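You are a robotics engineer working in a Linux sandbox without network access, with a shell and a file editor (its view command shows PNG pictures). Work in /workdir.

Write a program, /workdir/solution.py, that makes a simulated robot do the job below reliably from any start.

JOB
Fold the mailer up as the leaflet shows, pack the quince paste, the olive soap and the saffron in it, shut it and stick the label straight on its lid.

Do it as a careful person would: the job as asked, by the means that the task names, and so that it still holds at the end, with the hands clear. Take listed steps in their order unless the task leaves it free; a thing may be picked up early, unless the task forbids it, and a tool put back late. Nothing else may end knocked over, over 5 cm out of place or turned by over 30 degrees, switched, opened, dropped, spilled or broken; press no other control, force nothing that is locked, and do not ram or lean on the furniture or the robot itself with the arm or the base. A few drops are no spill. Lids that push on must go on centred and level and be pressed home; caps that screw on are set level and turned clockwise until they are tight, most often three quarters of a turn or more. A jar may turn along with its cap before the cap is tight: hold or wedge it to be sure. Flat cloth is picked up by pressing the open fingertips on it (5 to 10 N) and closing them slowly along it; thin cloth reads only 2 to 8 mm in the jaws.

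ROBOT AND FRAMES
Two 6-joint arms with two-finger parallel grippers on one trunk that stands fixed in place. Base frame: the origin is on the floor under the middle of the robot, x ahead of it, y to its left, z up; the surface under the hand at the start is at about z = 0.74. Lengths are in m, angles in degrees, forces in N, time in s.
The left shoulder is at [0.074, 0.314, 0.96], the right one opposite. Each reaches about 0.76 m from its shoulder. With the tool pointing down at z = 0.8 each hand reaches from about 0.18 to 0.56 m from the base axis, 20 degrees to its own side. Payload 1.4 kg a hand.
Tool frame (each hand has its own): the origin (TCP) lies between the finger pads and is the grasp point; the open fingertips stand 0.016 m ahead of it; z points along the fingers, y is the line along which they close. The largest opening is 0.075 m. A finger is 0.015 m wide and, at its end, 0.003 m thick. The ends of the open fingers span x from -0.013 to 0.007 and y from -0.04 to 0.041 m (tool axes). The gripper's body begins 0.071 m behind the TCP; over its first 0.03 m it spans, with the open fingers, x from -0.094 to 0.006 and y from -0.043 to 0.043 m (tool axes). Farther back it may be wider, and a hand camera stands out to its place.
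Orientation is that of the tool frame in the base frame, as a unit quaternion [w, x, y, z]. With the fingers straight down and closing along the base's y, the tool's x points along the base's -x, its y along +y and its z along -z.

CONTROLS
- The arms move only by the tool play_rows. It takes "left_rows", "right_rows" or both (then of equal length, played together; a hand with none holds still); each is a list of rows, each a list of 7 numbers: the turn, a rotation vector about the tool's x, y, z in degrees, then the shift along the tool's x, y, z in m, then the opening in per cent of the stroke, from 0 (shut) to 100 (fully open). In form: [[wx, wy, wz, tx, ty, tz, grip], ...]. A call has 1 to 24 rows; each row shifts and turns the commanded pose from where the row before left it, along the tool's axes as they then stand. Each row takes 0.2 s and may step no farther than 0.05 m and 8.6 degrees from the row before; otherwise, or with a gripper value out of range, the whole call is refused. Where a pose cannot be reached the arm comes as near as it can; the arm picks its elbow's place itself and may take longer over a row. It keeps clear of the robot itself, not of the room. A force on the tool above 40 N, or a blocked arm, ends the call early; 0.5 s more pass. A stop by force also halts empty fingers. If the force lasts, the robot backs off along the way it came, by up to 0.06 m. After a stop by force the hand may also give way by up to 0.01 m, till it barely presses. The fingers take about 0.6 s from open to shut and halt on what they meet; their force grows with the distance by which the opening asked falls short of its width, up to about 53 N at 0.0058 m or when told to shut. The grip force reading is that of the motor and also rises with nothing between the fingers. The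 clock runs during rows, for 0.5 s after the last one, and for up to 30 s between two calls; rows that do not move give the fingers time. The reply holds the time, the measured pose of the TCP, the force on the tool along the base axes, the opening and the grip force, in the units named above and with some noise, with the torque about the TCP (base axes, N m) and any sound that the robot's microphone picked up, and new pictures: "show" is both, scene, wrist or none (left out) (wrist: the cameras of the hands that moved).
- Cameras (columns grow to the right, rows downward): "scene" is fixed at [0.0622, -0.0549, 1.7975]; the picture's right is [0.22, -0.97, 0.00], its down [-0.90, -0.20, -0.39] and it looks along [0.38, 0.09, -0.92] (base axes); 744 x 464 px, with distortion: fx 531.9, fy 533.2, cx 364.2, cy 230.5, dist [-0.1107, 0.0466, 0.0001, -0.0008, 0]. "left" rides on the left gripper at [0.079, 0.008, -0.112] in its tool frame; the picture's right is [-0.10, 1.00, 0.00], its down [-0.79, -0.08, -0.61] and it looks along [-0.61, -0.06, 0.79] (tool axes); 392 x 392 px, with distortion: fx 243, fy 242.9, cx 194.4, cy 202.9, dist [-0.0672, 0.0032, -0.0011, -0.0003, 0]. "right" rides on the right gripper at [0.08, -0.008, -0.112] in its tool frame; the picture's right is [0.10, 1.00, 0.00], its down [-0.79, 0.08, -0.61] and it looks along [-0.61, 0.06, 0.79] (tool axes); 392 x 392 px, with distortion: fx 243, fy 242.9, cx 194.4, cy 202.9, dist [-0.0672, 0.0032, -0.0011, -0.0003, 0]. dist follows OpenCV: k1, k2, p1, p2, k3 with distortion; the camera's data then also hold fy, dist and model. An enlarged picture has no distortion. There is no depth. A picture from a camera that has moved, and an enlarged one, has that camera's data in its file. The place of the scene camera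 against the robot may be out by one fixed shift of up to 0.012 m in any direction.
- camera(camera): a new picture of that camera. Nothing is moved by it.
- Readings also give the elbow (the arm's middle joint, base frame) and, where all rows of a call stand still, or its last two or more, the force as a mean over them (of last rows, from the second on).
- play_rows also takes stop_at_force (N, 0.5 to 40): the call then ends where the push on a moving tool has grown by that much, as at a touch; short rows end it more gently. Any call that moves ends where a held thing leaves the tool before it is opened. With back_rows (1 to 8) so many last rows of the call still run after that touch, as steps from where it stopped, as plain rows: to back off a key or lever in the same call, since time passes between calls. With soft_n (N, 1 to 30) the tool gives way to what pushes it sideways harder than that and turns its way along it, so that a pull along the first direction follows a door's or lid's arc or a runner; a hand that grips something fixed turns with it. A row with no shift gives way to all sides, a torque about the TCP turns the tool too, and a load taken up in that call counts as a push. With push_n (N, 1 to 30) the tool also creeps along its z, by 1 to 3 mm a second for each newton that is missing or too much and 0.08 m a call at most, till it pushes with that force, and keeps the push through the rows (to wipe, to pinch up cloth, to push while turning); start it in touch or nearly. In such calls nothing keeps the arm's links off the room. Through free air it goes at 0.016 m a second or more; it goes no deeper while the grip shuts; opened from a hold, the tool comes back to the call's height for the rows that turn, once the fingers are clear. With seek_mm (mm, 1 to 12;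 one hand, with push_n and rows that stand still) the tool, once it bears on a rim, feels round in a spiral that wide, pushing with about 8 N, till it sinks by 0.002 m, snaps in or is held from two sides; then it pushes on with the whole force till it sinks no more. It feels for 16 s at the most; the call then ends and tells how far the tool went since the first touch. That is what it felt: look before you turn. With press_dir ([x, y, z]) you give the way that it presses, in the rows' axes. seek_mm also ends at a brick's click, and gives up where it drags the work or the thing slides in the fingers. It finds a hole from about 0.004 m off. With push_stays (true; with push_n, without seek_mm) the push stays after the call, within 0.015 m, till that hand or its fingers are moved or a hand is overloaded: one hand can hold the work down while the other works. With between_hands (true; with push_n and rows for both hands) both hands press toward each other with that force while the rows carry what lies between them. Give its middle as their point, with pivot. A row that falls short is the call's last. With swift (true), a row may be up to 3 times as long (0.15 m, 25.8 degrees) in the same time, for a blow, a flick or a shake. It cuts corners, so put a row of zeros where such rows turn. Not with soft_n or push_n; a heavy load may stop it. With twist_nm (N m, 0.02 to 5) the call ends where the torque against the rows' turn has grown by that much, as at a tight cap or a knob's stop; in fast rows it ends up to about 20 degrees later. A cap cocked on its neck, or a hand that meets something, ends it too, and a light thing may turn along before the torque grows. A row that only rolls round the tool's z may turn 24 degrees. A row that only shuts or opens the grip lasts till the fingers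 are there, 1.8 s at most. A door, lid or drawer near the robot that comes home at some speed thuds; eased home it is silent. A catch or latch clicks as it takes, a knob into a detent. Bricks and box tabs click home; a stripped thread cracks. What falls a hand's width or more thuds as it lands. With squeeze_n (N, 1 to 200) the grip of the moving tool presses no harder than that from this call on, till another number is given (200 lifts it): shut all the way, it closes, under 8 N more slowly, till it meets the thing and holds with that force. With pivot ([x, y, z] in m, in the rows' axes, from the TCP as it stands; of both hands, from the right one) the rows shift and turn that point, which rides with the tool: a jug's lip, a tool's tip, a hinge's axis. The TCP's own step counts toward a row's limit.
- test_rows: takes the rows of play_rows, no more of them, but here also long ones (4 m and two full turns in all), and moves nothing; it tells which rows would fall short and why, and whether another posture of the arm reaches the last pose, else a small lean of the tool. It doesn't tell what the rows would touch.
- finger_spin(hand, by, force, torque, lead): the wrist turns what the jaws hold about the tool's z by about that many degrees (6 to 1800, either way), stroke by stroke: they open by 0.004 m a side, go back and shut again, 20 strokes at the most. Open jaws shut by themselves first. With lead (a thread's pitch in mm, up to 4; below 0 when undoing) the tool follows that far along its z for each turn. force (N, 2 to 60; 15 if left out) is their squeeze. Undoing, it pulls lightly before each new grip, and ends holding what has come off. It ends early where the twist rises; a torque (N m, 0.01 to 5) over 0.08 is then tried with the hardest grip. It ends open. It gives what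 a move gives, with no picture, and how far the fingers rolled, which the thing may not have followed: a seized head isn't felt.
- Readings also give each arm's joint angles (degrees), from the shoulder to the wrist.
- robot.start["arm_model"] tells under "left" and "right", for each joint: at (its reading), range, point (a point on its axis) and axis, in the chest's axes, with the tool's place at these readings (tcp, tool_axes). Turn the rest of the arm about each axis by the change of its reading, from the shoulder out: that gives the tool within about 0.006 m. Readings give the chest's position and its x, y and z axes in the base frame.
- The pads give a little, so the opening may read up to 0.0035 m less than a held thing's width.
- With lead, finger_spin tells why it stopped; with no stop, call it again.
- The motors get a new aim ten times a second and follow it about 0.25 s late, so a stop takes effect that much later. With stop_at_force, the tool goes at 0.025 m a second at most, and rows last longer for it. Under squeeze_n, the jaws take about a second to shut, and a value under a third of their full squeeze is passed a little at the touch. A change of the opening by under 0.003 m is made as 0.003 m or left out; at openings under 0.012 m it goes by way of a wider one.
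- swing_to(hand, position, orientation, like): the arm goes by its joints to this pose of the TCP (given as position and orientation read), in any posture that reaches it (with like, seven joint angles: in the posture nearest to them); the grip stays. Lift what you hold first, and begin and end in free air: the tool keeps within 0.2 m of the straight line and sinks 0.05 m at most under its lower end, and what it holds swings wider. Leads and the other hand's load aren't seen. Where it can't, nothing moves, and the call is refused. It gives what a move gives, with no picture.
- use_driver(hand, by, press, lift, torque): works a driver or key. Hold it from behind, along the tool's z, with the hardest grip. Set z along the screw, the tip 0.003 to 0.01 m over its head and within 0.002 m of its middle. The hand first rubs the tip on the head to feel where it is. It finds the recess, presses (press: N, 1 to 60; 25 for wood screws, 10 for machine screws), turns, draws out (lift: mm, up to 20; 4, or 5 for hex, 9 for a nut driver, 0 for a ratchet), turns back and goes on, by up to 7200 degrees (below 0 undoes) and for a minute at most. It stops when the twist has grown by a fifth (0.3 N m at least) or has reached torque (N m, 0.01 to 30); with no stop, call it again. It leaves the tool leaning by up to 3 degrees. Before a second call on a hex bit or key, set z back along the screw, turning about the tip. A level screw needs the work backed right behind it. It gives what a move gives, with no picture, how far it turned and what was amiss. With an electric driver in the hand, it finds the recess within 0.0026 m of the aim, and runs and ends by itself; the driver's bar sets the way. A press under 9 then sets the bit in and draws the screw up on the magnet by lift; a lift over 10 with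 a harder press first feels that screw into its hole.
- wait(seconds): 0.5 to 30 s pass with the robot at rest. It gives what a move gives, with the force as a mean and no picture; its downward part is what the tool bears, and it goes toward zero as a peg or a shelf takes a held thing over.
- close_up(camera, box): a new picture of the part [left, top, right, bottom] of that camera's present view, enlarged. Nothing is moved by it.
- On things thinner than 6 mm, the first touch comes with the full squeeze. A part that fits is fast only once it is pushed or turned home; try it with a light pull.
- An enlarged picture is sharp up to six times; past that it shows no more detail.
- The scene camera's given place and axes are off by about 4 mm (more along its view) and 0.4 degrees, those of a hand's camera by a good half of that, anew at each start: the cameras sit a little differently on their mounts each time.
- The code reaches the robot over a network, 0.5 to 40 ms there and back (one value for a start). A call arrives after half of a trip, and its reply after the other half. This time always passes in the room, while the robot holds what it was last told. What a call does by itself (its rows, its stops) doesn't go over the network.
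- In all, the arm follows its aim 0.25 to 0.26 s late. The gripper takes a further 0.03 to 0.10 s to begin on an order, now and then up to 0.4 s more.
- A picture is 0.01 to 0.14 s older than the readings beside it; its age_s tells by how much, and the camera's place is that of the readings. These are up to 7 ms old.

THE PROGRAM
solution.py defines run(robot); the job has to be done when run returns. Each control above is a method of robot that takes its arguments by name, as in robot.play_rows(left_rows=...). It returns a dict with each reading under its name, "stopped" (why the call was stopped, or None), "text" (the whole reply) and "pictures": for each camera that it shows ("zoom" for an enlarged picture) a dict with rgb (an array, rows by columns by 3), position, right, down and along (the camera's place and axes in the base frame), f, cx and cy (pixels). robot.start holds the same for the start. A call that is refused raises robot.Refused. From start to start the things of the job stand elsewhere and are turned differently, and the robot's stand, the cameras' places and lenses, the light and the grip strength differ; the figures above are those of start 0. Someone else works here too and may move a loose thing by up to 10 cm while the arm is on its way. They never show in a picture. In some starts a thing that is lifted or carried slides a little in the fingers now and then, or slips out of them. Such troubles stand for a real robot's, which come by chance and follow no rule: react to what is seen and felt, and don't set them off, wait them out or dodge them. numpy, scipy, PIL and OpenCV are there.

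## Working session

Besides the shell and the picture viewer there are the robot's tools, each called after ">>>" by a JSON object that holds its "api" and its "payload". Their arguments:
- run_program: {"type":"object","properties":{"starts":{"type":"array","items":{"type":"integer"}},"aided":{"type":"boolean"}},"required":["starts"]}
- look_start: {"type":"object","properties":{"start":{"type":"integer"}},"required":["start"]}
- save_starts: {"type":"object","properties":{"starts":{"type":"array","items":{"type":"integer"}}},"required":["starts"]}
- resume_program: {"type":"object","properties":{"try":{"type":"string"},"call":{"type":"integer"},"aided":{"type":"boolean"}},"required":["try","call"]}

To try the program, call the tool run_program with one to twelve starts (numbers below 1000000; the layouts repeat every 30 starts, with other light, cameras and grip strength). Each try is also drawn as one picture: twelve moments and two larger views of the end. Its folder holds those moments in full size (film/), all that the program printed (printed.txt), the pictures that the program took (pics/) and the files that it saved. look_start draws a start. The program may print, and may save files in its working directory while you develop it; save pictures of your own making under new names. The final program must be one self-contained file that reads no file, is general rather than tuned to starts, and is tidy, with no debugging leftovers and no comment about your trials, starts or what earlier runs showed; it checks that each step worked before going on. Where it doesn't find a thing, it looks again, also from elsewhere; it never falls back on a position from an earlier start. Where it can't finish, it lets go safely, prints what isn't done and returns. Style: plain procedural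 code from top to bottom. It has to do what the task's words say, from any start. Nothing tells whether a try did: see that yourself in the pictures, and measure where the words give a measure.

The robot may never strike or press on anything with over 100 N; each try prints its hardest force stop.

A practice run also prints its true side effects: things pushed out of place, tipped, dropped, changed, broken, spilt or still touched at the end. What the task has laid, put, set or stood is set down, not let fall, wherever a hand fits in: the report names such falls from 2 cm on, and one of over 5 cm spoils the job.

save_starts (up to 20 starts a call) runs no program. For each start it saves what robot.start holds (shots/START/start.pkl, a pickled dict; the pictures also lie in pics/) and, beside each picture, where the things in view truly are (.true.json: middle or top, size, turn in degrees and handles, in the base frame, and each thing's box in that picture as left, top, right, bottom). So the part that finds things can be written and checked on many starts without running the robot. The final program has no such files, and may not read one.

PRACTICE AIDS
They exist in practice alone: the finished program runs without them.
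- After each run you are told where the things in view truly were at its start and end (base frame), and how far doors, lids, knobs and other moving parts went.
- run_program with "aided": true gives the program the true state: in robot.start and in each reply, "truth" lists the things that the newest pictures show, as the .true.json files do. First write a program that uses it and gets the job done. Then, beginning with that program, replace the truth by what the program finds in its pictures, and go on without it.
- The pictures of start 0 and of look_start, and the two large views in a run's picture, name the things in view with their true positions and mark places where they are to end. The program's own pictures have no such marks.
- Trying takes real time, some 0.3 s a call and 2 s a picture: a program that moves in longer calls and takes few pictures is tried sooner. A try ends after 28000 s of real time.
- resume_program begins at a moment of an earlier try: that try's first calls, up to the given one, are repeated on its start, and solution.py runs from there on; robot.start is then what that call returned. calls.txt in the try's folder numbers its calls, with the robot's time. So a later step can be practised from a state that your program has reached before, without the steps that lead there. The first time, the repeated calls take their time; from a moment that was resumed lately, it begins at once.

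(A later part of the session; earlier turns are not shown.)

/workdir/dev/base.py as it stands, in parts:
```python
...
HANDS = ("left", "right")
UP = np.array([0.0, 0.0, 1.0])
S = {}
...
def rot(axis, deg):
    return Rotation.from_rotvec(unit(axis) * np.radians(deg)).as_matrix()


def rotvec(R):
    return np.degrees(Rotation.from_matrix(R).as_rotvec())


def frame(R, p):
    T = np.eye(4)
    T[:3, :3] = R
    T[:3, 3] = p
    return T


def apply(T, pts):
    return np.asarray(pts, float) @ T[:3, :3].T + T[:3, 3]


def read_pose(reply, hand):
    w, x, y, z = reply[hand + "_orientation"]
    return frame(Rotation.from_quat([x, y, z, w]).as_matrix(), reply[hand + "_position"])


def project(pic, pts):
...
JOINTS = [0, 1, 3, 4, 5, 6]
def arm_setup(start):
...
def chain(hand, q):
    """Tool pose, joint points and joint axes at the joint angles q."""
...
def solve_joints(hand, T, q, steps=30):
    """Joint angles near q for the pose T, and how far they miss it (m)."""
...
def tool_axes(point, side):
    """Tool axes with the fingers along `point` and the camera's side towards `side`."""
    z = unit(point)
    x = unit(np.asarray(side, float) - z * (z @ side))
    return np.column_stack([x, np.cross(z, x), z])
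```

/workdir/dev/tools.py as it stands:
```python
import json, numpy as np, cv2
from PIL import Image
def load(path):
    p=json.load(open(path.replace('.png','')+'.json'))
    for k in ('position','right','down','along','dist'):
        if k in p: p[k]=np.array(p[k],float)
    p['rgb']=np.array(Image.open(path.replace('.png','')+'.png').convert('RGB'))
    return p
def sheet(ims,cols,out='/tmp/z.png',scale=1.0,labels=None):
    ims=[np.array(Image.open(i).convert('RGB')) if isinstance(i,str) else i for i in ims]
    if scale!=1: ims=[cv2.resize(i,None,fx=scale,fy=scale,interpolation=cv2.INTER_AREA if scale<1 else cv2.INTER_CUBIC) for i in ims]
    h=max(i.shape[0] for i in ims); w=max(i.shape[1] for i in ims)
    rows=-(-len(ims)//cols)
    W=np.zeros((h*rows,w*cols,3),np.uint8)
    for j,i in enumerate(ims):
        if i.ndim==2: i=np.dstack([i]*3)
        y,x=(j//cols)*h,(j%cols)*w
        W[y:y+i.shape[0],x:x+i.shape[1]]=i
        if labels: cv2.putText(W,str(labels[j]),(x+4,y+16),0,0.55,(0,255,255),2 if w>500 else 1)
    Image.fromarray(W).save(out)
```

```bash
cd /workdir
cat > dev/motion.py <<'E'
from model import *
import pickle, os

TIP = frame(np.eye(3), [0.0, 0.0, 0.016])
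LAG = np.array([0.25, 1.0, 0.55, 0.6, 0.5, 0.45])
SAG = np.array([0.0, 0.14, 0.08, 0.0, 0.0, 0.0])


def begin(robot):
    S["robot"], S["reply"] = robot, robot.start
    arm_setup(robot.start)
    S["cmd"] = {h: read_pose(robot.start, h) for h in HANDS}
    S["offset"] = {h: np.zeros(6) for h in HANDS}
    S["aim"] = {h: joints(h) for h in HANDS}
    S["way"] = {h: np.zeros(6) for h in HANDS}
    S["grip"] = {h: 100.0 for h in HANDS}
    S["scene"] = {k: v for k, v in robot.start["pictures"]["scene"].items()}
    S["n"] = 0


def checkpoint():
    pickle.dump({k: v for k, v in S.items() if k != "robot"}, open(f"S{S['n']}.pkl", "wb"))
    print("checkpoint", S["n"])


def restore(robot, run, n):
    S.update(pickle.load(open(f"/workdir/runs/{run}/S{n}.pkl", "rb")))
    S["robot"] = robot


def call(name, **kw):
    r = getattr(S["robot"], name)(**kw)
    S["n"] += 1
    if "left_position" in r:
        S["reply"] = r
    if r.get("stopped"):
        print("call", S["n"], "stopped:", r["stopped"])
    if "truth" in r:
        S["truth"] = r["truth"]
    for k in r:
        if "sound" in k or "heard" in k:
            print("call", S["n"], k, r[k])
    return r


def joints(hand):
    return np.array(S["reply"][hand + "_joint angles"])[JOINTS] + S["offset"][hand]


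def tip_at(hand, q):
    return chain(hand, q)[0] @ TIP


def pose(hand):
    return tip_at(hand, joints(hand))


def aimed(hand):
    return tip_at(hand, S["aim"][hand])


def tip_joints(hand, T, like):
    return solve_joints(hand, T @ np.linalg.inv(TIP), like, 60)


def between(a, b, n):
    w = Rotation.from_matrix(a[:3, :3].T @ b[:3, :3]).as_rotvec()
    return [frame(a[:3, :3] @ Rotation.from_rotvec(w * t).as_matrix(), a[:3, 3] + t * (b[:3, 3] - a[:3, 3]))
            for t in np.arange(1, n + 1) / n]


def steps_between(a, b, step, turn):
    return int(np.ceil(max(np.linalg.norm(b[:3, 3] - a[:3, 3]) / step, np.linalg.norm(rotvec(a[:3, :3].T @ b[:3, :3])) / turn, 1e-6)))


def straight(hand, goals, step=0.01, turn=5.0):
    q, T, path = S["aim"][hand], aimed(hand), []
    for goal in goals:
        for P in between(T, goal, steps_between(T, goal, step, turn)):
            q, miss = tip_joints(hand, P, q)
            if miss > 1e-3 or q[2] < 22:
                print("UNREACHABLE", hand, round(miss, 4), q.round())
            path.append(q)
        T = goal
    return path


def by_joints(hand, q1, step=0.03, turn=6.5):
    q0, n = S["aim"][hand], 1
    while True:
        path = [q0 + (q1 - q0) * t for t in np.arange(n + 1) / n]
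        poses = [tip_at(hand, q) for q in path]
        if all(steps_between(a, b, step, turn) == 1 for a, b in zip(poses, poses[1:])):
            return path[1:]
        n += 1


def play(paths, grip=None, hold=0, **kw):
    for h, g in (grip or {}).items():
        paths.setdefault(h, [S["aim"][h]])
        S["grip"][h] = g
    n = max(len(p) for p in paths.values()) + hold
    for i in range(0, n, 24):
        rows = {}
        for h, p in paths.items():
            rows[h + "_rows"] = []
            for k in range(i, min(i + 24, n)):
                q = p[min(k, len(p) - 1)]
                dq = q - S["aim"][h]
                S["way"][h] = np.clip(S["way"][h] + dq / 0.15, -1, 1)
                T = chain(h, q - S["offset"][h] - SAG + LAG * S["way"][h])[0]
                d = np.linalg.inv(S["cmd"][h]) @ T
                w, t = rotvec(d[:3, :3]), d[:3, 3]
                w, t = w * min(1, 8.5 / (np.linalg.norm(w) + 1e-9)), t * min(1, 0.049 / (np.linalg.norm(t) + 1e-9))
                rows[h + "_rows"].append([*map(float, w), *map(float, t), float(S["grip"][h])])
                S["cmd"][h] = S["cmd"][h] @ frame(Rotation.from_rotvec(np.radians(w)).as_matrix(), t)
                S["aim"][h] = q
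        r = call("play_rows", **rows, **kw)
        if r["stopped"] or "out of reach" in r["text"]:
            if not r["stopped"]: print("SHORT", S["n"], [v for k, v in r.items() if "out of reach" in k])
            for h in paths:
                S["cmd"][h], S["aim"][h] = read_pose(r, h), joints(h)
            break
    return r


def move(left=None, right=None, step=0.01, turn=5.0, **kw):
    return play({h: straight(h, g if isinstance(g, list) else [g], step, turn) for h, g in (("left", left), ("right", right)) if g is not None}, **kw)


def travel(left=None, right=None, **kw):
    paths = {}
    for h, T in (("left", left), ("right", right)):
        if T is not None:
            q, miss = best_joints(h, T)
            if miss > 1e-3: print("UNREACHABLE travel", h, miss, q.round())
            paths[h] = by_joints(h, q)
    return play(paths, **kw)


def best_joints(h, T):
    out = []
    for roll in (0, -80, 80):
        out.append(tip_joints(h, T, np.array([30, 40, 85, 30, 90, roll])))
        if out[-1][1] < 1e-3:
            break
    return min(out, key=lambda o: o[1])


def swing(hand, T):
    q, _ = best_joints(hand, T)
    C = chain(hand, q - S["offset"][hand])[0]
    x, y, z, w = Rotation.from_matrix(C[:3, :3]).as_quat()
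    r = call("swing_to", hand=hand, position=[float(v) for v in C[:3, 3]], orientation=[w, x, y, z], like=[float(v) for v in np.insert(q, 2, 0)])
    S["cmd"][hand], S["aim"][hand] = C, q
    return r


SHORT = {"front wall": "front", "back wall": "back", "lid": "lid", "tuck flap": "tuck"}
for s_, n_ in (("L", "left"), ("R", "right")):
    for a_, b_ in (("front ear", "fear"), ("back ear", "bear"), ("lid wing", "wing"), ("outer wall", "outer"), ("wall top", "top"), ("inner wall", "inner")):
        SHORT[n_ + " " + a_] = b_ + s_


def true_state():
    ang, M = {}, None
    for t in S.get("truth", []):
        if "now" in t and t["name"][7:] in SHORT:
            ang[SHORT[t["name"][7:]]] = t["now"]
        if t["name"] == "mailer":
            M = t
    return M, ang


def report(tag, *hands):
    r = S["reply"]
    s = f"{S['n']} {tag}"
    for h in hands:
        T, A = pose(h), aimed(h)
        Mi = np.linalg.inv(S.get("M", np.eye(4)))
        s += f" |{h[0]} p{np.round(apply(Mi, T[:3, 3]) * 1000).astype(int).tolist()} e{np.round(Mi[:3, :3] @ (T[:3, 3] - A[:3, 3]) * 1000).astype(int).tolist()} F{np.round(Mi[:3, :3] @ r[h + '_ft_force']).astype(int).tolist()}"
    M, ang = true_state()
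    if M: s += f" |M {[round(v * 1000) for v in M['centre']]} {M['yaw']:.0f} t{M['tilt']}"
    print(s, " ".join(f"{k}:{v:.0f}" for k, v in sorted(ang.items()) if abs(v) > 1.5))


def look(camera):
    return call("camera", camera=camera)["pictures"][camera]


def zoom(centre, size):
    pic = S["scene"]
    u, v = project(pic, centre)
    h = size / 2 * pic["f"] / ((np.asarray(centre) - pic["position"]) @ pic["along"])
    return call("close_up", camera="scene", box=[float(x) for x in (max(u - 1.6 * h, 0), max(v - h, 0), min(u + 1.6 * h, 744), min(v + h, 464))])["pictures"]["zoom"]


def at(p, point, side):
    """Tip pose in the mailer's frame (z = 0 is the card's mid-plane)."""
    return S["M"] @ frame(tool_axes(point, side), p)
E
cat > solution.py <<'E'
import sys
sys.path.insert(0,'/workdir/dev')
from motion import *
def run(robot):
    begin(robot)
    S['offset']={'left':np.array([1.6,-0.2,0.7,-1.6,3.6,2.5]),'right':np.array([0.7,0.3,0.4,-0.9,2.4,-0.7])}
    S['M']=M=frame(rot(UP,-95),[0.433,0.012,0.7415])
    swing('left',frame(tool_axes(-UP,[-1,0,0]),[0.28,0.3,0.95])); swing('right',frame(tool_axes(-UP,[-1,0,0]),[0.28,-0.3,0.95]))
    hold=lambda z: at([-0.06,0.03,z],[0.6,0.2,-1],[-1,-0.5,0])
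    sc=lambda y,z,t=0.2: at([0.05,y,z],[0,t,-1],[1,0,0])
    travel(left=hold(0.05),right=sc(-0.13,0.05),grip={'left':0,'right':0}); report('above','left','right'); print(joints('left'),joints('right'))
    zoom(M[:3,3],0.3); checkpoint()
    for z in (0.01,0.004,0.0,-0.005,-0.01,-0.02):
        move(left=hold(z)); report(f'hold {z}','left')
    for z in (0.01,0.002,-0.002,-0.005):
        move(right=sc(-0.13,z)); report(f'down {z}','right')
    checkpoint()
    for y in (-0.122,-0.116,-0.11,-0.10):
        move(right=sc(y,-0.004),step=0.004); report(f'push {y}','left','right')
    look('right')
    for y,z in ((-0.10,0.002),(-0.098,0.008),(-0.095,0.015),(-0.09,0.025),(-0.075,0.035),(-0.055,0.04)):
        move(right=sc(y,z),step=0.004); report(f'lift {y} {z}','left','right')
    zoom(M[:3,3],0.3); look('right')
    checkpoint()
    move(right=sc(-0.12,0.05)); report('back','right')
E
```

```text
(no output)
```

>>> {"api": "run_program", "payload": {"starts": [28], "aided": true}}

```text
start 28: the program ran to its end; ended at 28 s after 28 calls; force stops 0; side effects: parcel is still touched; picture: runs/008_start28/film.png
truly, at the start (base frame, m): mailer middle [0.433, 0.012, 0.741], turned -95.0 degrees; quince paste middle [0.449, 0.293, 0.749], turned 173.0 degrees; mailer inside top [0.437, 0.012, 0.743], turned -95.0 degrees; olive soap middle [0.544, 0.355, 0.749], turned -106.0 degrees; saffron middle [0.357, -0.366, 0.748], turned -146.0 degrees; label middle [0.524, -0.251, 0.815], turned -105.0 degrees; mailer left front ear middle [0.358, 0.133, 0.741], turned to -0.0 degrees (shut 90.0, open 0.0); mailer front wall middle [0.347, 0.02, 0.741], turned to 0.0 degrees (shut 90.0, open 0.0); mailer left outer wall middle [0.444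, 0.138, 0.741], turned to -0.0 degrees (shut 90.0, open 0.0); mailer right front ear middle [0.338, -0.094, 0.741], turned to -0.0 degrees (shut 90.0, open 0.0); mailer left wall top middle [0.447, 0.174, 0.741], turned to 0.0 degrees (shut 90.0, open 0.0); mailer left inner wall middle [0.45, 0.209, 0.741], turned to 0.0 degrees (shut 90.0, open 0.0); mailer right outer wall middle [0.422, -0.113, 0.741], turned to -0.0 degrees (shut 90.0, open 0.0); mailer right wall top middle [0.418, -0.149, 0.741], turned to 0.0 degrees (shut 90.0, open 0.0); mailer left back ear middle [0.527, 0.118, 0.741], turned to 0.0 degrees (shut 90.0, open 0.0); mailer right inner wall middle [0.415, -0.184, 0.741], turned to 0.0 degrees (shut 90.0, open 0.0)
truly, at the end (base frame, m): mailer middle [0.44, 0.008, 0.741], turned -93.0 degrees; quince paste middle [0.449, 0.293, 0.749], turned 173.0 degrees; mailer inside top [0.444, 0.008, 0.743], turned -93.0 degrees; olive soap middle [0.544, 0.355, 0.749], turned -106.0 degrees; saffron middle [0.357, -0.366, 0.748], turned -146.0 degrees; label middle [0.524, -0.251, 0.815], turned -105.0 degrees; mailer left outer wall middle [0.446, 0.134, 0.742], turned to 0.0 degrees (shut 90.0, open 0.0); mailer left back ear middle [0.531, 0.117, 0.742], turned to 0.0 degrees (shut 90.0, open 0.0); mailer front wall middle [0.354, 0.012, 0.742], turned to 0.2 degrees (shut 90.0, open 0.0); mailer back wall middle [0.527, 0.004, 0.741], turned to 0.0 degrees (shut 90.0, open 0.0); mailer left wall top middle [0.448, 0.169, 0.742], turned to -0.0 degrees (shut 90.0, open 0.0); mailer right front ear middle [0.35, -0.102, 0.742], turned to 0.0 degrees (shut 90.0, open 0.0); mailer left front ear middle [0.361, 0.126, 0.742], turned to 0.0 degrees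 (shut 90.0, open 0.0); mailer left inner wall middle [0.45, 0.205, 0.742], turned to -0.0 degrees (shut 90.0, open 0.0); mailer left lid wing middle [0.617, 0.105, 0.742], turned to 0.0 degrees (shut 90.0, open 0.0); mailer lid middle [0.611, -0.001, 0.741], turned to -0.0 degrees (shut 90.0, open 0.0)
truly, parts that move: mailer left front ear turns from 90 (shut) to 0 (open) degrees: -0 at the start, -0 to -0 on the way, 0 at the end; mailer front wall turns from 90 (shut) to 0 (open) degrees: 0 at the start, 0 to 0.2 on the way, 0.2 at the end; mailer left outer wall turns from 90 (shut) to 0 (open) degrees: -0 at the start, -0 to -0 on the way, 0 at the end; mailer right front ear turns from 90 (shut) to 0 (open) degrees: -0 at the start, -0 to -0 on the way, 0 at the end; mailer left wall top turns from 90 (shut) to 0 (open) degrees: 0 at the start, 0 to 0 on the way, -0 at the end; mailer left inner wall turns from 90 (shut) to 0 (open) degrees: 0 at the start, 0 to 0 on the way, -0 at the end; mailer right outer wall turns from 90 (shut) to 0 (open) degrees: -0 at the start, -0 to -0 on the way, -0 at the end; mailer right wall top turns from 90 (shut) to 0 (open) degrees: 0 at the start, 0 to 0 on the way, 0 at the end
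3 above |l p[-58, 31, 51] e[2, 1, 1] F[1, -2, 1] |r p[49, -129, 50] e[-1, 1, 0] F[0, 1, 0] |M [433, 12, 741] -95 t0 
[ 23.1  40.   93.   26.1  64.4 -39.2] [ 57.1  33.  103.9  37.5 100.1 -28.3]
checkpoint 4
5 hold 0.01 |l p[-59, 29, 10] e[1, -1, 0] F[-1, 1, 1] |M [433, 12, 741] -95 t0 
6 hold 0.004 |l p[-59, 29, 4] e[1, -1, 0] F[0, 1, 2] |M [433, 12, 741] -95 t0 
7 hold 0.0 |l p[-58, 29, 3] e[2, -1, 3] F[0, -1, 3] |M [433, 12, 741] -95 t0 
8 hold -0.005 |l p[-58, 29, 2] e[2, -1, 7] F[-2, 0, 6] |M [433, 12, 741] -95 t0 
9 hold -0.01 |l p[-58, 29, 2] e[2, -1, 12] F[-2, -3, 8] |M [433, 12, 741] -95 t0 
10 hold -0.02 |l p[-57, 30, 1] e[3, 0, 21] F[-6, -8, 14] |M [434, 11, 741] -95 t0 
11 down 0.01 |r p[51, -129, 9] e[1, 1, -1] F[0, 0, 1] |M [434, 11, 741] -95 t0 
12 down 0.002 |r p[51, -130, 1] e[1, 0, -1] F[1, -1, 1] |M [434, 11, 741] -95 t0 
13 down -0.002 |r p[51, -130, -3] e[1, 1, -1] F[0, 0, 1] |M [434, 11, 741] -95 t0 
14 down -0.005 |r p[51, -130, -3] e[1, 1, 2] F[1, -1, 4] |M [434, 11, 741] -95 t0 
checkpoint 14
15 push -0.122 |l p[-57, 30, 1] e[3, 0, 21] F[-3, -6, 12] |r p[53, -124, -4] e[3, -2, 0] F[1, -2, 2] |M [434, 11, 741] -95 t0 
16 push -0.116 |l p[-57, 30, 1] e[3, 0, 21] F[-4, -6, 13] |r p[53, -121, -4] e[3, -5, 0] F[2, -2, 2] |M [434, 11, 741] -95 t0 
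17 push -0.11 |l p[-57, 31, 1] e[3, 1, 21] F[-3, -6, 11] |r p[53, -117, -4] e[3, -7, 0] F[2, -5, 2] |M [435, 11, 741] -95 t0 
18 push -0.1 |l p[-57, 31, 1] e[3, 1, 21] F[-3, -6, 11] |r p[53, -115, -4] e[3, -15, 0] F[3, -5, 3] |M [436, 10, 741] -95 t0 
20 lift -0.1 0.002 |l p[-56, 34, 2] e[4, 4, 22] F[-3, -5, 11] |r p[56, -110, -2] e[6, -10, -4] F[-2, 0, -3] |M [440, 8, 741] -93 t0 
21 lift -0.098 0.008 |l p[-55, 34, 2] e[5, 4, 22] F[-4, -4, 11] |r p[50, -102, 8] e[0, -4, 0] F[1, -1, -2] |M [440, 8, 741] -93 t0 
22 lift -0.095 0.015 |l p[-55, 34, 2] e[5, 4, 22] F[-3, -6, 12] |r p[47, -98, 14] e[-3, -3, -1] F[1, 0, -2] |M [440, 8, 741] -93 t0 
23 lift -0.09 0.025 |l p[-55, 34, 2] e[5, 4, 22] F[-3, -5, 12] |r p[47, -93, 24] e[-3, -3, -1] F[0, 0, -2] |M [440, 8, 741] -93 t0 
24 lift -0.075 0.035 |l p[-55, 34, 2] e[5, 4, 22] F[-4, -6, 12] |r p[47, -78, 35] e[-3, -3, 0] F[3, -3, 0] |M [440, 8, 741] -93 t0 
25 lift -0.055 0.04 |l p[-55, 34, 1] e[5, 4, 21] F[-4, -6, 12] |r p[50, -56, 40] e[0, -1, 0] F[3, -3, 0] |M [440, 8, 741] -93 t0 
checkpoint 27
28 back |r p[50, -119, 51] e[0, 1, 1] F[-2, 2, -1] |M [440, 8, 741] -93 t0
```

```bash
cd /workdir; python3 -c "
import sys,glob; sys.path.insert(0,'dev')
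from tools import *
f=sorted(glob.glob('runs/008_start28/pics/*.png'))[3:]; print(f)
a=np.array(Image.open(f[1])); 
sheet([f[2],cv2.resize(a[110:235,110:310],None,fx=3.7,fy=3.7,interpolation=cv2.INTER_CUBIC)],2)"
```

```text
['runs/008_start28/pics/005_zoom.png', 'runs/008_start28/pics/022_right.png', 'runs/008_start28/pics/030_zoom.png', 'runs/008_start28/pics/031_right.png']
```

View /tmp/z.png

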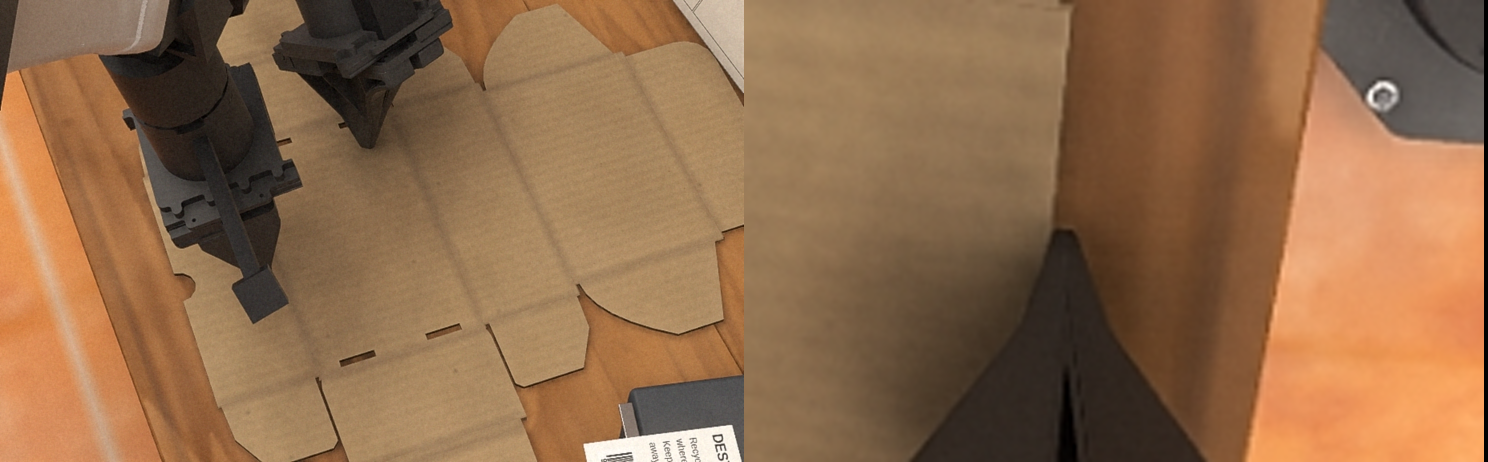

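```bash
cd /workdir; cat >> dev/motion.py <<'E'


def sync():
    m, _ = true_state()
    if m: S["M"] = frame(rot(UP, m["yaw"]), [m["centre"][0], m["centre"][1], 0.7415])


def finger(T, y=0.0, x=0.0):
    """Tip pose that puts the point (x, y) of the fingers' end at T."""
    return T @ frame(np.eye(3), [-x, -y, 0])


def start28(robot):
    begin(robot)
    S['offset']={'left':np.array([1.6,-0.2,0.7,-1.6,3.6,2.5]),'right':np.array([0.7,0.3,0.4,-0.9,2.4,-0.7])}
    S['M']=frame(rot(UP,-95),[0.433,0.012,0.7415])
    swing('left',frame(tool_axes(-UP,[-1,0,0]),[0.28,0.3,0.95])); swing('right',frame(tool_axes(-UP,[-1,0,0]),[0.28,-0.3,0.95]))
E
cat > solution.py <<'E'
import sys
sys.path.insert(0,'/workdir/dev')
from motion import *
def run(robot):
    start28(robot)
    hold=lambda z: at([-0.03,-0.03,z],[0.7,0.2,-1],[-1,-0.5,0])
    travel(left=hold(0.05),grip={'left':0}); move(left=hold(-0.025))
    zoom(S['M'][:3,3],0.3)
    for (g,pitch,roll) in ((100,25,0),(100,35,0),(100,50,0),(100,70,0),(0,40,0),(0,60,0),(100,35,20),(100,35,-20),(0,90,0)):
        sync()
        d=np.array([-np.cos(np.radians(pitch)),0,-np.sin(np.radians(pitch))]); side=rot(d,roll)@[0,-1,0]
        R=tool_axes(d,side); low=-np.sign(R[2,1]) if abs(R[2,1])>0.01 else 1
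        xx=0 if roll==0 else (0.006 if R[2,0]<0 else -0.008)
        sc=lambda x,z: finger(at([x,-0.085,z],d,side),y=low*(g*0.000375+0.003),x=xx)
        travel(right=sc(0.16,0.04),grip={'right':g})
        move(right=sc(0.155,-0.006)); report(f'--- {g,pitch,roll} down','right')
        move(right=sc(0.125,-0.005),step=0.004); report('push','right')
        move(right=sc(0.123,0.006),step=0.002); report('lift','right')
        move(right=sc(0.118,0.012),step=0.002); report('lift','right')
        move(right=sc(0.16,0.03))
        if true_state()[1].get('fearR',0)>3:
            report('after','right')
            p=lambda z: at([0.122,-0.085,z],[-0.2,0,-1],[0,-1,0])
            travel(right=p(0.07),grip={'right':0}); move(right=[p(-0.01),p(0.07)]); report('flattened','right')
E
```

```text
(no output)
```

>>> {"api": "run_program", "payload": {"starts": [28], "aided": true}}

```text
start 28: the program ran to its end; ended at 97 s after 59 calls; force stops 0; side effects: parcel is still touched; picture: runs/009_start28/film.png
truly, at the start (base frame, m): mailer middle [0.433, 0.012, 0.741], turned -95.0 degrees; quince paste middle [0.449, 0.293, 0.749], turned 173.0 degrees; mailer inside top [0.437, 0.012, 0.743], turned -95.0 degrees; olive soap middle [0.544, 0.355, 0.749], turned -106.0 degrees; saffron middle [0.357, -0.366, 0.748], turned -146.0 degrees; label middle [0.524, -0.251, 0.815], turned -105.0 degrees; mailer left front ear middle [0.358, 0.133, 0.741], turned to -0.0 degrees (shut 90.0, open 0.0); mailer front wall middle [0.347, 0.02, 0.741], turned to 0.0 degrees (shut 90.0, open 0.0); mailer left outer wall middle [0.444, 0.138, 0.741], turned to -0.0 degrees (shut 90.0, open 0.0); mailer right front ear middle [0.338, -0.094,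 0.741], turned to -0.0 degrees (shut 90.0, open 0.0); mailer left wall top middle [0.447, 0.174, 0.741], turned to 0.0 degrees (shut 90.0, open 0.0); mailer left inner wall middle [0.45, 0.209, 0.741], turned to 0.0 degrees (shut 90.0, open 0.0); mailer right outer wall middle [0.422, -0.113, 0.741], turned to -0.0 degrees (shut 90.0, open 0.0); mailer right wall top middle [0.418, -0.149, 0.741], turned to 0.0 degrees (shut 90.0, open 0.0); mailer left back ear middle [0.527, 0.118, 0.741], turned to 0.0 degrees (shut 90.0, open 0.0); mailer right inner wall middle [0.415, -0.184, 0.741], turned to 0.0 degrees (shut 90.0, open 0.0)
truly, at the end (base frame, m): mailer middle [0.445, 0.005, 0.741], turned -98.0 degrees; quince paste middle [0.449, 0.293, 0.749], turned 173.0 degrees; mailer inside top [0.449, 0.005, 0.743], turned -98.0 degrees; olive soap middle [0.544, 0.355, 0.749], turned -106.0 degrees; saffron middle [0.357, -0.366, 0.748], turned -146.0 degrees; label middle [0.524, -0.251, 0.815], turned -105.0 degrees; mailer front wall middle [0.36, 0.018, 0.742], turned to 0.1 degrees (shut 90.0, open 0.0); mailer right front ear middle [0.345, -0.095, 0.742], turned to 2.2 degrees (shut 90.0, open 0.0); mailer left front ear middle [0.377, 0.13, 0.742], turned to 0.0 degrees (shut 90.0, open 0.0); mailer left outer wall middle [0.463, 0.13, 0.742], turned to 0.0 degrees (shut 90.0, open 0.0); mailer right wall top middle [0.422, -0.155, 0.742], turned to -0.0 degrees (shut 90.0, open 0.0); mailer right outer wall middle [0.428, -0.119, 0.742], turned to 0.0 degrees (shut 90.0, open 0.0); mailer right inner wall middle [0.418, -0.19, 0.742], turned to -0.0 degrees (shut 90.0, open 0.0); mailer back wall middle [0.531, -0.007, 0.741], turned to -0.0 degrees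 (shut 90.0, open 0.0); mailer left wall top middle [0.468, 0.166, 0.742], turned to -0.0 degrees (shut 90.0, open 0.0); mailer left back ear middle [0.546, 0.106, 0.742], turned to 0.0 degrees (shut 90.0, open 0.0)
truly, parts that move: mailer left front ear turns from 90 (shut) to 0 (open) degrees: -0 at the start, -0 to -0 on the way, 0 at the end; mailer front wall turns from 90 (shut) to 0 (open) degrees: 0 at the start, 0 to 0.1 on the way, 0.1 at the end; mailer left outer wall turns from 90 (shut) to 0 (open) degrees: -0 at the start, -0 to -0 on the way, 0 at the end; mailer right front ear turns from 90 (shut) to 0 (open) degrees: -0 at the start, -0.1 to 17.6 on the way, 2.2 at the end; mailer left wall top turns from 90 (shut) to 0 (open) degrees: 0 at the start, 0 to 0 on the way, -0 at the end; mailer left inner wall turns from 90 (shut) to 0 (open) degrees: 0 at the start, 0 to 0 on the way, 0 at the end; mailer right outer wall turns from 90 (shut) to 0 (open) degrees: -0 at the start, -0 to -0 on the way, 0 at the end; mailer right wall top turns from 90 (shut) to 0 (open) degrees: 0 at the start, 0 to 0 on the way, -0 at the end
[113, -83, 28] e[14, 2, -11] F[5, 3, -4] |M [443, 5, 741] -97 t0 fearR:2
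16 lift |r p[112, -83, 31] e[17, 2, -14] F[8, 2, -3] |M [443, 5, 741] -97 t0 fearR:4
19 --- (100, 50, 0) down |r p[126, -86, 19] e[2, -1, -1] F[3, 0, 5] |M [443, 5, 741] -97 t0 
20 push |r p[109, -84, 19] e[15, 1, -2] F[10, -1, 8] |M [443, 5, 741] -97 t0 
21 lift |r p[109, -85, 22] e[17, 0, -10] F[6, 3, -4] |M [443, 5, 741] -97 t0 fearR:4
22 lift |r p[108, -84, 26] e[21, 1, -12] F[6, 2, -2] |M [443, 5, 741] -97 t0 fearR:8
25 --- (100, 70, 0) down |r p[118, -87, 8] e[1, -2, 0] F[0, 0, 6] |M [443, 5, 741] -97 t0 
26 push |r p[103, -88, 6] e[17, -3, -3] F[7, -3, 5] |M [443, 5, 741] -97 t0 
27 lift |r p[103, -87, 14] e[18, -2, -6] F[4, 0, -2] |M [443, 5, 741] -97 t0 fearR:8
28 lift |r p[102, -88, 18] e[22, -3, -8] F[5, 0, -2] |M [443, 5, 741] -97 t0 fearR:14
31 --- (0, 40, 0) down |r p[153, -84, -3] e[0, 1, 1] F[2, -1, 2] |M [443, 5, 741] -97 t0 
32 push |r p[138, -86, -4] e[15, -1, -1] F[15, 1, 8] |M [445, 6, 741] -98 t0 
33 lift |r p[138, -86, -3] e[17, -1, -11] F[8, 2, -2] |M [445, 6, 741] -98 t0 
34 lift |r p[137, -86, -1] e[21, -1, -16] F[9, 2, -2] |M [445, 6, 741] -98 t0 
37 --- (0, 60, 0) down |r p[152, -88, -5] e[0, -3, -1] F[2, -2, 2] |M [445, 6, 741] -98 t0 
38 push |r p[142, -86, -5] e[20, -1, -2] F[12, -2, 10] |M [445, 6, 741] -98 t0 
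39 lift |r p[142, -86, -1] e[22, -1, -9] F[7, 0, -2] |M [445, 6, 741] -98 t0 fearR:4
40 lift |r p[141, -85, 2] e[26, 0, -11] F[8, 0, -1] |M [445, 6, 741] -98 t0 fearR:8
43 --- (100, 35, 20) down |r p[130, -79, 28] e[-1, -1, 1] F[2, -4, 7] |M [445, 5, 741] -98 t0 
44 push |r p[122, -70, 25] e[20, 9, -4] F[17, -4, 16] |M [445, 5, 742] -98 t0 
45 lift |r p[113, -73, 28] e[14, 6, -11] F[7, 2, -1] |M [445, 6, 741] -98 t0 
46 lift |r p[97, -80, 42] e[2, -2, -3] F[0, 0, -1] |M [445, 6, 741] -98 t0 
49 --- (100, 35, -20) down |r p[132, -96, 26] e[0, -3, -1] F[3, -1, 6] |M [445, 6, 741] -98 t0 
50 push |r p[116, -92, 28] e[14, 1, 0] F[16, -1, 12] |M [445, 6, 741] -98 t0 
51 lift |r p[114, -93, 28] e[14, 1, -11] F[7, 2, -3] |M [445, 6, 741] -98 t0 
52 lift |r p[97, -91, 43] e[2, 2, -2] F[0, -1, -2] |M [445, 6, 741] -98 t0 
55 --- (0, 90, 0) down |r p[157, -86, -6] e[-1, -1, 0] F[1, 1, 5] |M [445, 6, 741] -98 t0 
56 push |r p[143, -87, -5] e[15, -2, 0] F[5, -2, 2] |M [445, 5, 741] -98 t0 
57 lift |r p[142, -86, 5] e[16, -1, -1] F[5, 0, -1] |M [445, 5, 741] -98 t0 fearR:11
58 lift |r p[140, -86, 11] e[19, -1, -1] F[5, 0, -1] |M [445, 5, 741] -98 t0 fearR:18
```

```bash
cd /workdir; cat > solution.py <<'E'
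import sys
sys.path.insert(0,'/workdir/dev')
from motion import *
def run(robot):
    start28(robot)
    hold=lambda z: at([-0.03,0.02,z],[0.6,0.2,-1],[-1,-0.5,0])
    travel(left=hold(0.05),grip={'left':0,'right':0}); move(left=hold(-0.025))
    zoom(S['M'][:3,3],0.3); sync()
    sc=lambda x,z,t=0: at([x,-0.085,z],[-np.sin(np.radians(t)),0,-np.cos(np.radians(t))],[0,-1,0])
    travel(right=sc(0.16,0.04))
    move(right=[sc(0.155,-0.005),sc(0.128,-0.005),sc(0.126,0.006),sc(0.118,0.016),sc(0.11,0.02)],step=0.004); report('lift','right')
    for a in (45,70,90,110,130,150,165):
        pts=[]
        for b in range(45,a+1,5):
            c,s=np.cos(np.radians(b)),np.sin(np.radians(b))
            pts.append(sc(0.09+0.035*c+0.004*s,0.035*s-0.004*c,min(30,b/3)))
        move(right=pts); report(f'fold {a}','right')
        move(right=pts[::-1]+[sc(0.145,0.02,15)]); report('released','right')
        if a in (90,165): call('wait',seconds=20); report('waited')
        move(right=sc(0.125,0.012,15))
    zoom(S['M'][:3,3],0.3)
E
```

```text
(no output)
```

>>> {"api": "run_program", "payload": {"starts": [28], "aided": true}}

```text
start 28: the program ran to its end; ended at 119 s after 35 calls; force stops 0; side effects: parcel is still touched; picture: runs/010_start28/film.png
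truly, at the start (base frame, m): mailer middle [0.433, 0.012, 0.741], turned -95.0 degrees; quince paste middle [0.449, 0.293, 0.749], turned 173.0 degrees; mailer inside top [0.437, 0.012, 0.743], turned -95.0 degrees; olive soap middle [0.544, 0.355, 0.749], turned -106.0 degrees; saffron middle [0.357, -0.366, 0.748], turned -146.0 degrees; label middle [0.524, -0.251, 0.815], turned -105.0 degrees; mailer left front ear middle [0.358, 0.133, 0.741], turned to -0.0 degrees (shut 90.0, open 0.0); mailer front wall middle [0.347, 0.02, 0.741], turned to 0.0 degrees (shut 90.0, open 0.0); mailer left outer wall middle [0.444, 0.138, 0.741], turned to -0.0 degrees (shut 90.0, open 0.0); mailer right front ear middle [0.338, -0.094, 0.741], turned to -0.0 degrees (shut 90.0, open 0.0); mailer left wall top middle [0.447, 0.174, 0.741], turned to 0.0 degrees (shut 90.0, open 0.0); mailer left inner wall middle [0.45, 0.209, 0.741], turned to 0.0 degrees (shut 90.0, open 0.0); mailer right outer wall middle [0.422, -0.113, 0.741], turned to -0.0 degrees (shut 90.0, open 0.0); mailer right wall top middle [0.418, -0.149, 0.741], turned to 0.0 degrees (shut 90.0, open 0.0); mailer left back ear middle [0.527, 0.118, 0.741], turned to 0.0 degrees (shut 90.0, open 0.0); mailer right inner wall middle [0.415, -0.184, 0.741], turned to 0.0 degrees (shut 90.0, open 0.0)
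truly, at the end (base frame, m): mailer middle [0.439, 0.006, 0.741], turned -96.0 degrees; quince paste middle [0.449, 0.293, 0.749], turned 173.0 degrees; mailer inside top [0.443, 0.005, 0.743], turned -96.0 degrees; olive soap middle [0.544, 0.355, 0.749], turned -106.0 degrees; saffron middle [0.357, -0.366, 0.748], turned -146.0 degrees; label middle [0.524, -0.251, 0.815], turned -105.0 degrees; mailer right front ear middle [0.343, -0.099, 0.742], turned to -0.0 degrees (shut 90.0, open 0.0); mailer back wall middle [0.526, -0.003, 0.741], turned to 0.0 degrees (shut 90.0, open 0.0); mailer left outer wall middle [0.452, 0.131, 0.741], turned to 0.0 degrees (shut 90.0, open 0.0); mailer right outer wall middle [0.427, -0.12, 0.742], turned to 0.0 degrees (shut 90.0, open 0.0); mailer right wall top middle [0.423, -0.155, 0.742], turned to -0.0 degrees (shut 90.0, open 0.0); mailer left back ear middle [0.536, 0.11, 0.742], turned to 0.0 degrees (shut 90.0, open 0.0); mailer front wall middle [0.354, 0.015, 0.742], turned to 0.0 degrees (shut 90.0, open 0.0); mailer right inner wall middle [0.419, -0.19, 0.742], turned to -0.0 degrees (shut 90.0, open 0.0); mailer left wall top middle [0.456, 0.167, 0.742], turned to -0.0 degrees (shut 90.0, open 0.0); mailer left front ear middle [0.366, 0.128, 0.742], turned to 0.0 degrees (shut 90.0, open 0.0)
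truly, parts that move: mailer left front ear turns from 90 (shut) to 0 (open) degrees: -0 at the start, -0 to -0 on the way, 0 at the end; mailer front wall turns from 90 (shut) to 0 (open) degrees: 0 at the start, 0 to 0 on the way, 0 at the end; mailer left outer wall turns from 90 (shut) to 0 (open) degrees: -0 at the start, -0 to -0 on the way, 0 at the end; mailer right front ear turns from 90 (shut) to 0 (open) degrees: -0 at the start, -0 to -0 on the way, -0 at the end; mailer left wall top turns from 90 (shut) to 0 (open) degrees: 0 at the start, 0 to 0 on the way, -0 at the end; mailer left inner wall turns from 90 (shut) to 0 (open) degrees: 0 at the start, 0 to 0 on the way, -0 at the end; mailer right outer wall turns from 90 (shut) to 0 (open) degrees: -0 at the start, -0 to -0 on the way, 0 at the end; mailer right wall top turns from 90 (shut) to 0 (open) degrees: 0 at the start, 0 to 0 on the way, -0 at the end
8 lift |r p[111, -83, 19] e[1, 2, -1] F[3, -3, 1] |M [438, 8, 741] -96 t0 
9 fold 45 |r p[116, -84, 23] e[-1, 1, 1] F[-3, 5, -2] |M [438, 8, 741] -96 t0 
10 released |r p[145, -84, 21] e[0, 1, 1] F[-2, 3, -1] |M [438, 8, 741] -96 t0 
12 fold 70 |r p[106, -85, 32] e[0, 0, 1] F[-2, 3, -1] |M [438, 8, 741] -96 t0 
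13 released |r p[144, -84, 20] e[-1, 1, 0] F[-2, 3, -1] |M [438, 8, 741] -96 t0 
15 fold 90 |r p[93, -83, 37] e[-1, 2, 2] F[0, 0, 0] |M [438, 7, 741] -96 t0 
16 released |r p[144, -85, 21] e[-1, 0, 1] F[-2, 2, -3] |M [438, 7, 741] -96 t0 
17 waited |M [439, 7, 741] -96 t0 
19 fold 110 |r p[82, -84, 33] e[0, 1, -1] F[2, -2, 2] |M [439, 7, 741] -96 t0 
20 released |r p[144, -84, 21] e[-1, 1, 1] F[-2, 3, -1] |M [439, 7, 741] -96 t0 
22 fold 130 |r p[71, -84, 29] e[0, 1, -1] F[2, -2, 1] |M [439, 7, 741] -96 t0 
23 released |r p[145, -84, 21] e[0, 1, 1] F[-1, 2, 0] |M [439, 7, 741] -96 t0 
25 fold 150 |r p[62, -85, 21] e[1, 0, 0] F[2, -2, 1] |M [439, 6, 741] -96 t0 
27 released |r p[145, -84, 22] e[0, 1, 2] F[-2, 3, -1] |M [439, 6, 741] -96 t0 
30 fold 165 |r p[57, -84, 12] e[0, 1, -1] F[2, -2, 1] |M [439, 6, 741] -96 t0 
32 released |r p[145, -84, 22] e[0, 1, 2] F[-2, 3, 0] |M [439, 6, 741] -96 t0 
33 waited |M [439, 6, 741] -96 t0
```

```bash
cd /workdir; cat > solution.py <<'E'
import sys
sys.path.insert(0,'/workdir/dev')
from motion import *
def run(robot):
    start28(robot); log=[]
    rng=np.random.default_rng(0)
    for h,p,d in (('right',[0.27,-0.05],[0,0,-1]),('right',[0.2,-0.1],[-0.5,0.3,-1]),('left',[-0.2,-0.1],[0.2,0.3,-1])):
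        P=lambda v: at(np.array([*p,0])+v,d,[0,-1,0])
        travel(**{h:P([0,0,0.04])},grip={h:0})
        for z in (0.005,0.001,-0.002,-0.005,-0.008,-0.012):
            move(**{h:P([0,0,z])}); report(f'z {z}',h)
        for k in range(12):
            T=P(rng.normal(0,0.004,3)+[0,0,-0.022]); T[:3,:3]=Rotation.from_rotvec(rng.normal(0,0.02,3)).as_matrix()@T[:3,:3]
            r=move(**{h:T},hold=4)
            q=np.array(r[h+'_joint angles'])[JOINTS]
            log.append((h,q,solve_joints(h,S['cmd'][h],q)[0],r[h+'_mean force'],r[h+'_ft_torque']))
        move(**{h:P([0,0,0.04])})
    pickle.dump(log,open('log.pkl','wb'))
E
cat > /tmp/e.py <<'E'
import sys,pickle,glob; sys.path.insert(0,'/workdir/dev')
from base import *
np.set_printoptions(precision=2,suppress=True,linewidth=200)
arm_setup(pickle.load(open('/workdir/shots/28/start.pkl','rb')))
log=pickle.load(open(sorted(glob.glob('/workdir/runs/*/log.pkl'))[-1],'rb'))
A=[];B=[]
for h,q,qc,F,Tq in log:
    T,P,ax=chain(h,q); J=np.vstack([np.cross(ax,T[:3,3]-P).T,ax.T]); A.append(J.T@np.r_[F,Tq]); B.append(np.radians(q-qc))
A=np.array(A);B=np.array(B)
for j in range(6):
    k=np.polyfit(B[:,j],A[:,j],1); print('Kp',j,k,np.std(A[:,j]-np.polyval(k,B[:,j])).round(2),np.degrees(B[:,j].std()).round(2))
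for a,b in list(zip(A,B))[::4]: print(a,np.degrees(b))
E
```

```text
(no output)
```

>>> {"api": "run_program", "payload": {"starts": [28], "aided": true}}

```text
start 28: the program crashed; ended at 39 s after 31 calls; force stops 1, the hardest at 45 N; side effects: none; picture: runs/011_start28/film.png
truly, at the start (base frame, m): mailer middle [0.433, 0.012, 0.741], turned -95.0 degrees; quince paste middle [0.449, 0.293, 0.749], turned 173.0 degrees; mailer inside top [0.437, 0.012, 0.743], turned -95.0 degrees; olive soap middle [0.544, 0.355, 0.749], turned -106.0 degrees; saffron middle [0.357, -0.366, 0.748], turned -146.0 degrees; label middle [0.524, -0.251, 0.815], turned -105.0 degrees; mailer left front ear middle [0.358, 0.133, 0.741], turned to -0.0 degrees (shut 90.0, open 0.0); mailer front wall middle [0.347, 0.02, 0.741], turned to 0.0 degrees (shut 90.0, open 0.0); mailer left outer wall middle [0.444, 0.138, 0.741], turned to -0.0 degrees (shut 90.0, open 0.0); mailer right front ear middle [0.338, -0.094, 0.741], turned to -0.0 degrees (shut 90.0, open 0.0); mailer left wall top middle [0.447, 0.174, 0.741], turned to 0.0 degrees (shut 90.0, open 0.0); mailer left inner wall middle [0.45, 0.209, 0.741], turned to 0.0 degrees (shut 90.0, open 0.0); mailer right outer wall middle [0.422, -0.113, 0.741], turned to -0.0 degrees (shut 90.0, open 0.0); mailer right wall top middle [0.418, -0.149, 0.741], turned to 0.0 degrees (shut 90.0, open 0.0); mailer left back ear middle [0.527, 0.118, 0.741], turned to 0.0 degrees (shut 90.0, open 0.0); mailer right inner wall middle [0.415, -0.184, 0.741], turned to 0.0 degrees (shut 90.0, open 0.0)
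truly, at the end (base frame, m): mailer middle [0.433, 0.012, 0.741], turned -95.0 degrees; quince paste middle [0.449, 0.293, 0.749], turned 173.0 degrees; mailer inside top [0.437, 0.012, 0.743], turned -95.0 degrees; olive soap middle [0.544, 0.355, 0.749], turned -106.0 degrees; saffron middle [0.357, -0.366, 0.748], turned -146.0 degrees; label middle [0.524, -0.251, 0.815], turned -105.0 degrees; mailer right front ear middle [0.338, -0.094, 0.741], turned to -0.0 degrees (shut 90.0, open 0.0); mailer right inner wall middle [0.415, -0.184, 0.741], turned to 0.0 degrees (shut 90.0, open 0.0); mailer right wall top middle [0.418, -0.149, 0.741], turned to 0.0 degrees (shut 90.0, open 0.0); mailer right outer wall middle [0.422, -0.113, 0.741], turned to -0.0 degrees (shut 90.0, open 0.0); mailer front wall middle [0.347, 0.02, 0.741], turned to 0.0 degrees (shut 90.0, open 0.0); mailer right back ear middle [0.507, -0.108, 0.741], turned to 0.0 degrees (shut 90.0, open 0.0); label feeder middle [0.564, -0.262, 0.777], turned -105.0 degrees; mailer back wall middle [0.519, 0.005, 0.741], turned to -0.0 degrees (shut 90.0, open 0.0); mailer left front ear middle [0.358, 0.133, 0.741], turned to -0.0 degrees (shut 90.0, open 0.0); mailer right lid wing middle [0.594, -0.108, 0.741], turned to 0.0 degrees (shut 90.0, open 0.0)
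truly, parts that move: mailer left front ear turns from 90 (shut) to 0 (open) degrees: -0 at the start, -0 to -0 on the way, -0 at the end; mailer front wall turns from 90 (shut) to 0 (open) degrees: 0 at the start, 0 to 0 on the way, 0 at the end; mailer left outer wall turns from 90 (shut) to 0 (open) degrees: -0 at the start, -0 to -0 on the way, -0 at the end; mailer right front ear turns from 90 (shut) to 0 (open) degrees: -0 at the start, -0 to -0 on the way, -0 at the end; mailer left wall top turns from 90 (shut) to 0 (open) degrees: 0 at the start, 0 to 0 on the way, 0 at the end; mailer left inner wall turns from 90 (shut) to 0 (open) degrees: 0 at the start, 0 to 0 on the way, 0 at the end; mailer right outer wall turns from 90 (shut) to 0 (open) degrees: -0 at the start, -0 to -0 on the way, -0 at the end; mailer right wall top turns from 90 (shut) to 0 (open) degrees: 0 at the start, 0 to 0 on the way, 0 at the end
4 z 0.005 |r p[271, -50, 4] e[1, 0, -1] F[0, 1, 2] |M [433, 12, 741] -95 t0 
5 z 0.001 |r p[271, -50, 0] e[1, 0, -1] F[0, 0, 1] |M [433, 12, 741] -95 t0 
6 z -0.002 |r p[271, -51, -3] e[1, -1, -1] F[0, -1, 1] |M [433, 12, 741] -95 t0 
7 z -0.005 |r p[270, -51, -6] e[0, -1, -1] F[2, -1, 3] |M [433, 12, 741] -95 t0 
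8 z -0.008 |r p[271, -51, -6] e[1, -1, 2] F[1, 0, 6] |M [433, 12, 741] -95 t0 
9 z -0.012 |r p[271, -51, -6] e[1, -1, 6] F[1, 0, 8] |M [433, 12, 741] -95 t0 
24 z 0.005 |r p[200, -104, 3] e[0, -4, -2] F[0, 0, 3] |M [433, 12, 741] -95 t0 
25 z 0.001 |r p[200, -104, -1] e[0, -4, -2] F[0, -1, 3] |M [433, 12, 741] -95 t0 
26 z -0.002 |r p[200, -103, -4] e[0, -3, -2] F[1, 1, 3] |M [433, 12, 741] -95 t0 
27 z -0.005 |r p[200, -103, -4] e[0, -3, 1] F[4, -1, 10] |M [433, 12, 741] -95 t0 
28 z -0.008 |r p[200, -103, -4] e[0, -3, 4] F[4, -2, 13] |M [433, 12, 741] -95 t0 
29 z -0.012 |r p[199, -103, -4] e[-1, -3, 8] F[9, -4, 22] |M [433, 12, 741] -95 t0 
call 31 stopped: stopped in row 3 (right hand): the force on the tool passed its limit at 45 N (the readings are from after the stop); the commanded pose is now the measured one
Traceback (most recent call last):
  File "solution.py", line 16, in run
    log.append((h,q,solve_joints(h,S['cmd'][h],q)[0],r[h+'_mean force'],r[h+'_ft_torque']))
                                                     ~^^^^^^^^^^^^^^^^^
KeyError: 'right_mean force'
```

```bash
cd /workdir; python3 /tmp/e.py
```

```text
Traceback (most recent call last):
  File "/tmp/e.py", line 7, in <module>
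    for h,q,qc,F,Tq in log:
        ^^^^^^^^^^^
ValueError: not enough values to unpack (expected 5, got 2)
```

```bash
cd /workdir; python3 - <<'E'
s=open('solution.py').read()
s=s.replace("(0.005,0.001,-0.002,-0.005,-0.008,-0.012)","(-0.001,-0.008)").replace("[0.27,-0.05]","[0.05,-0.15]").replace("[0.2,-0.1]","[0.2,0.12]").replace("[-0.2,-0.1]","[-0.2,0.12]").replace("[0,0,-0.022]","[0,0,-0.018]").replace("0,0.004,3","0,0.003,3")
open('solution.py','w').write(s)
E
```

```text
(no output)
```

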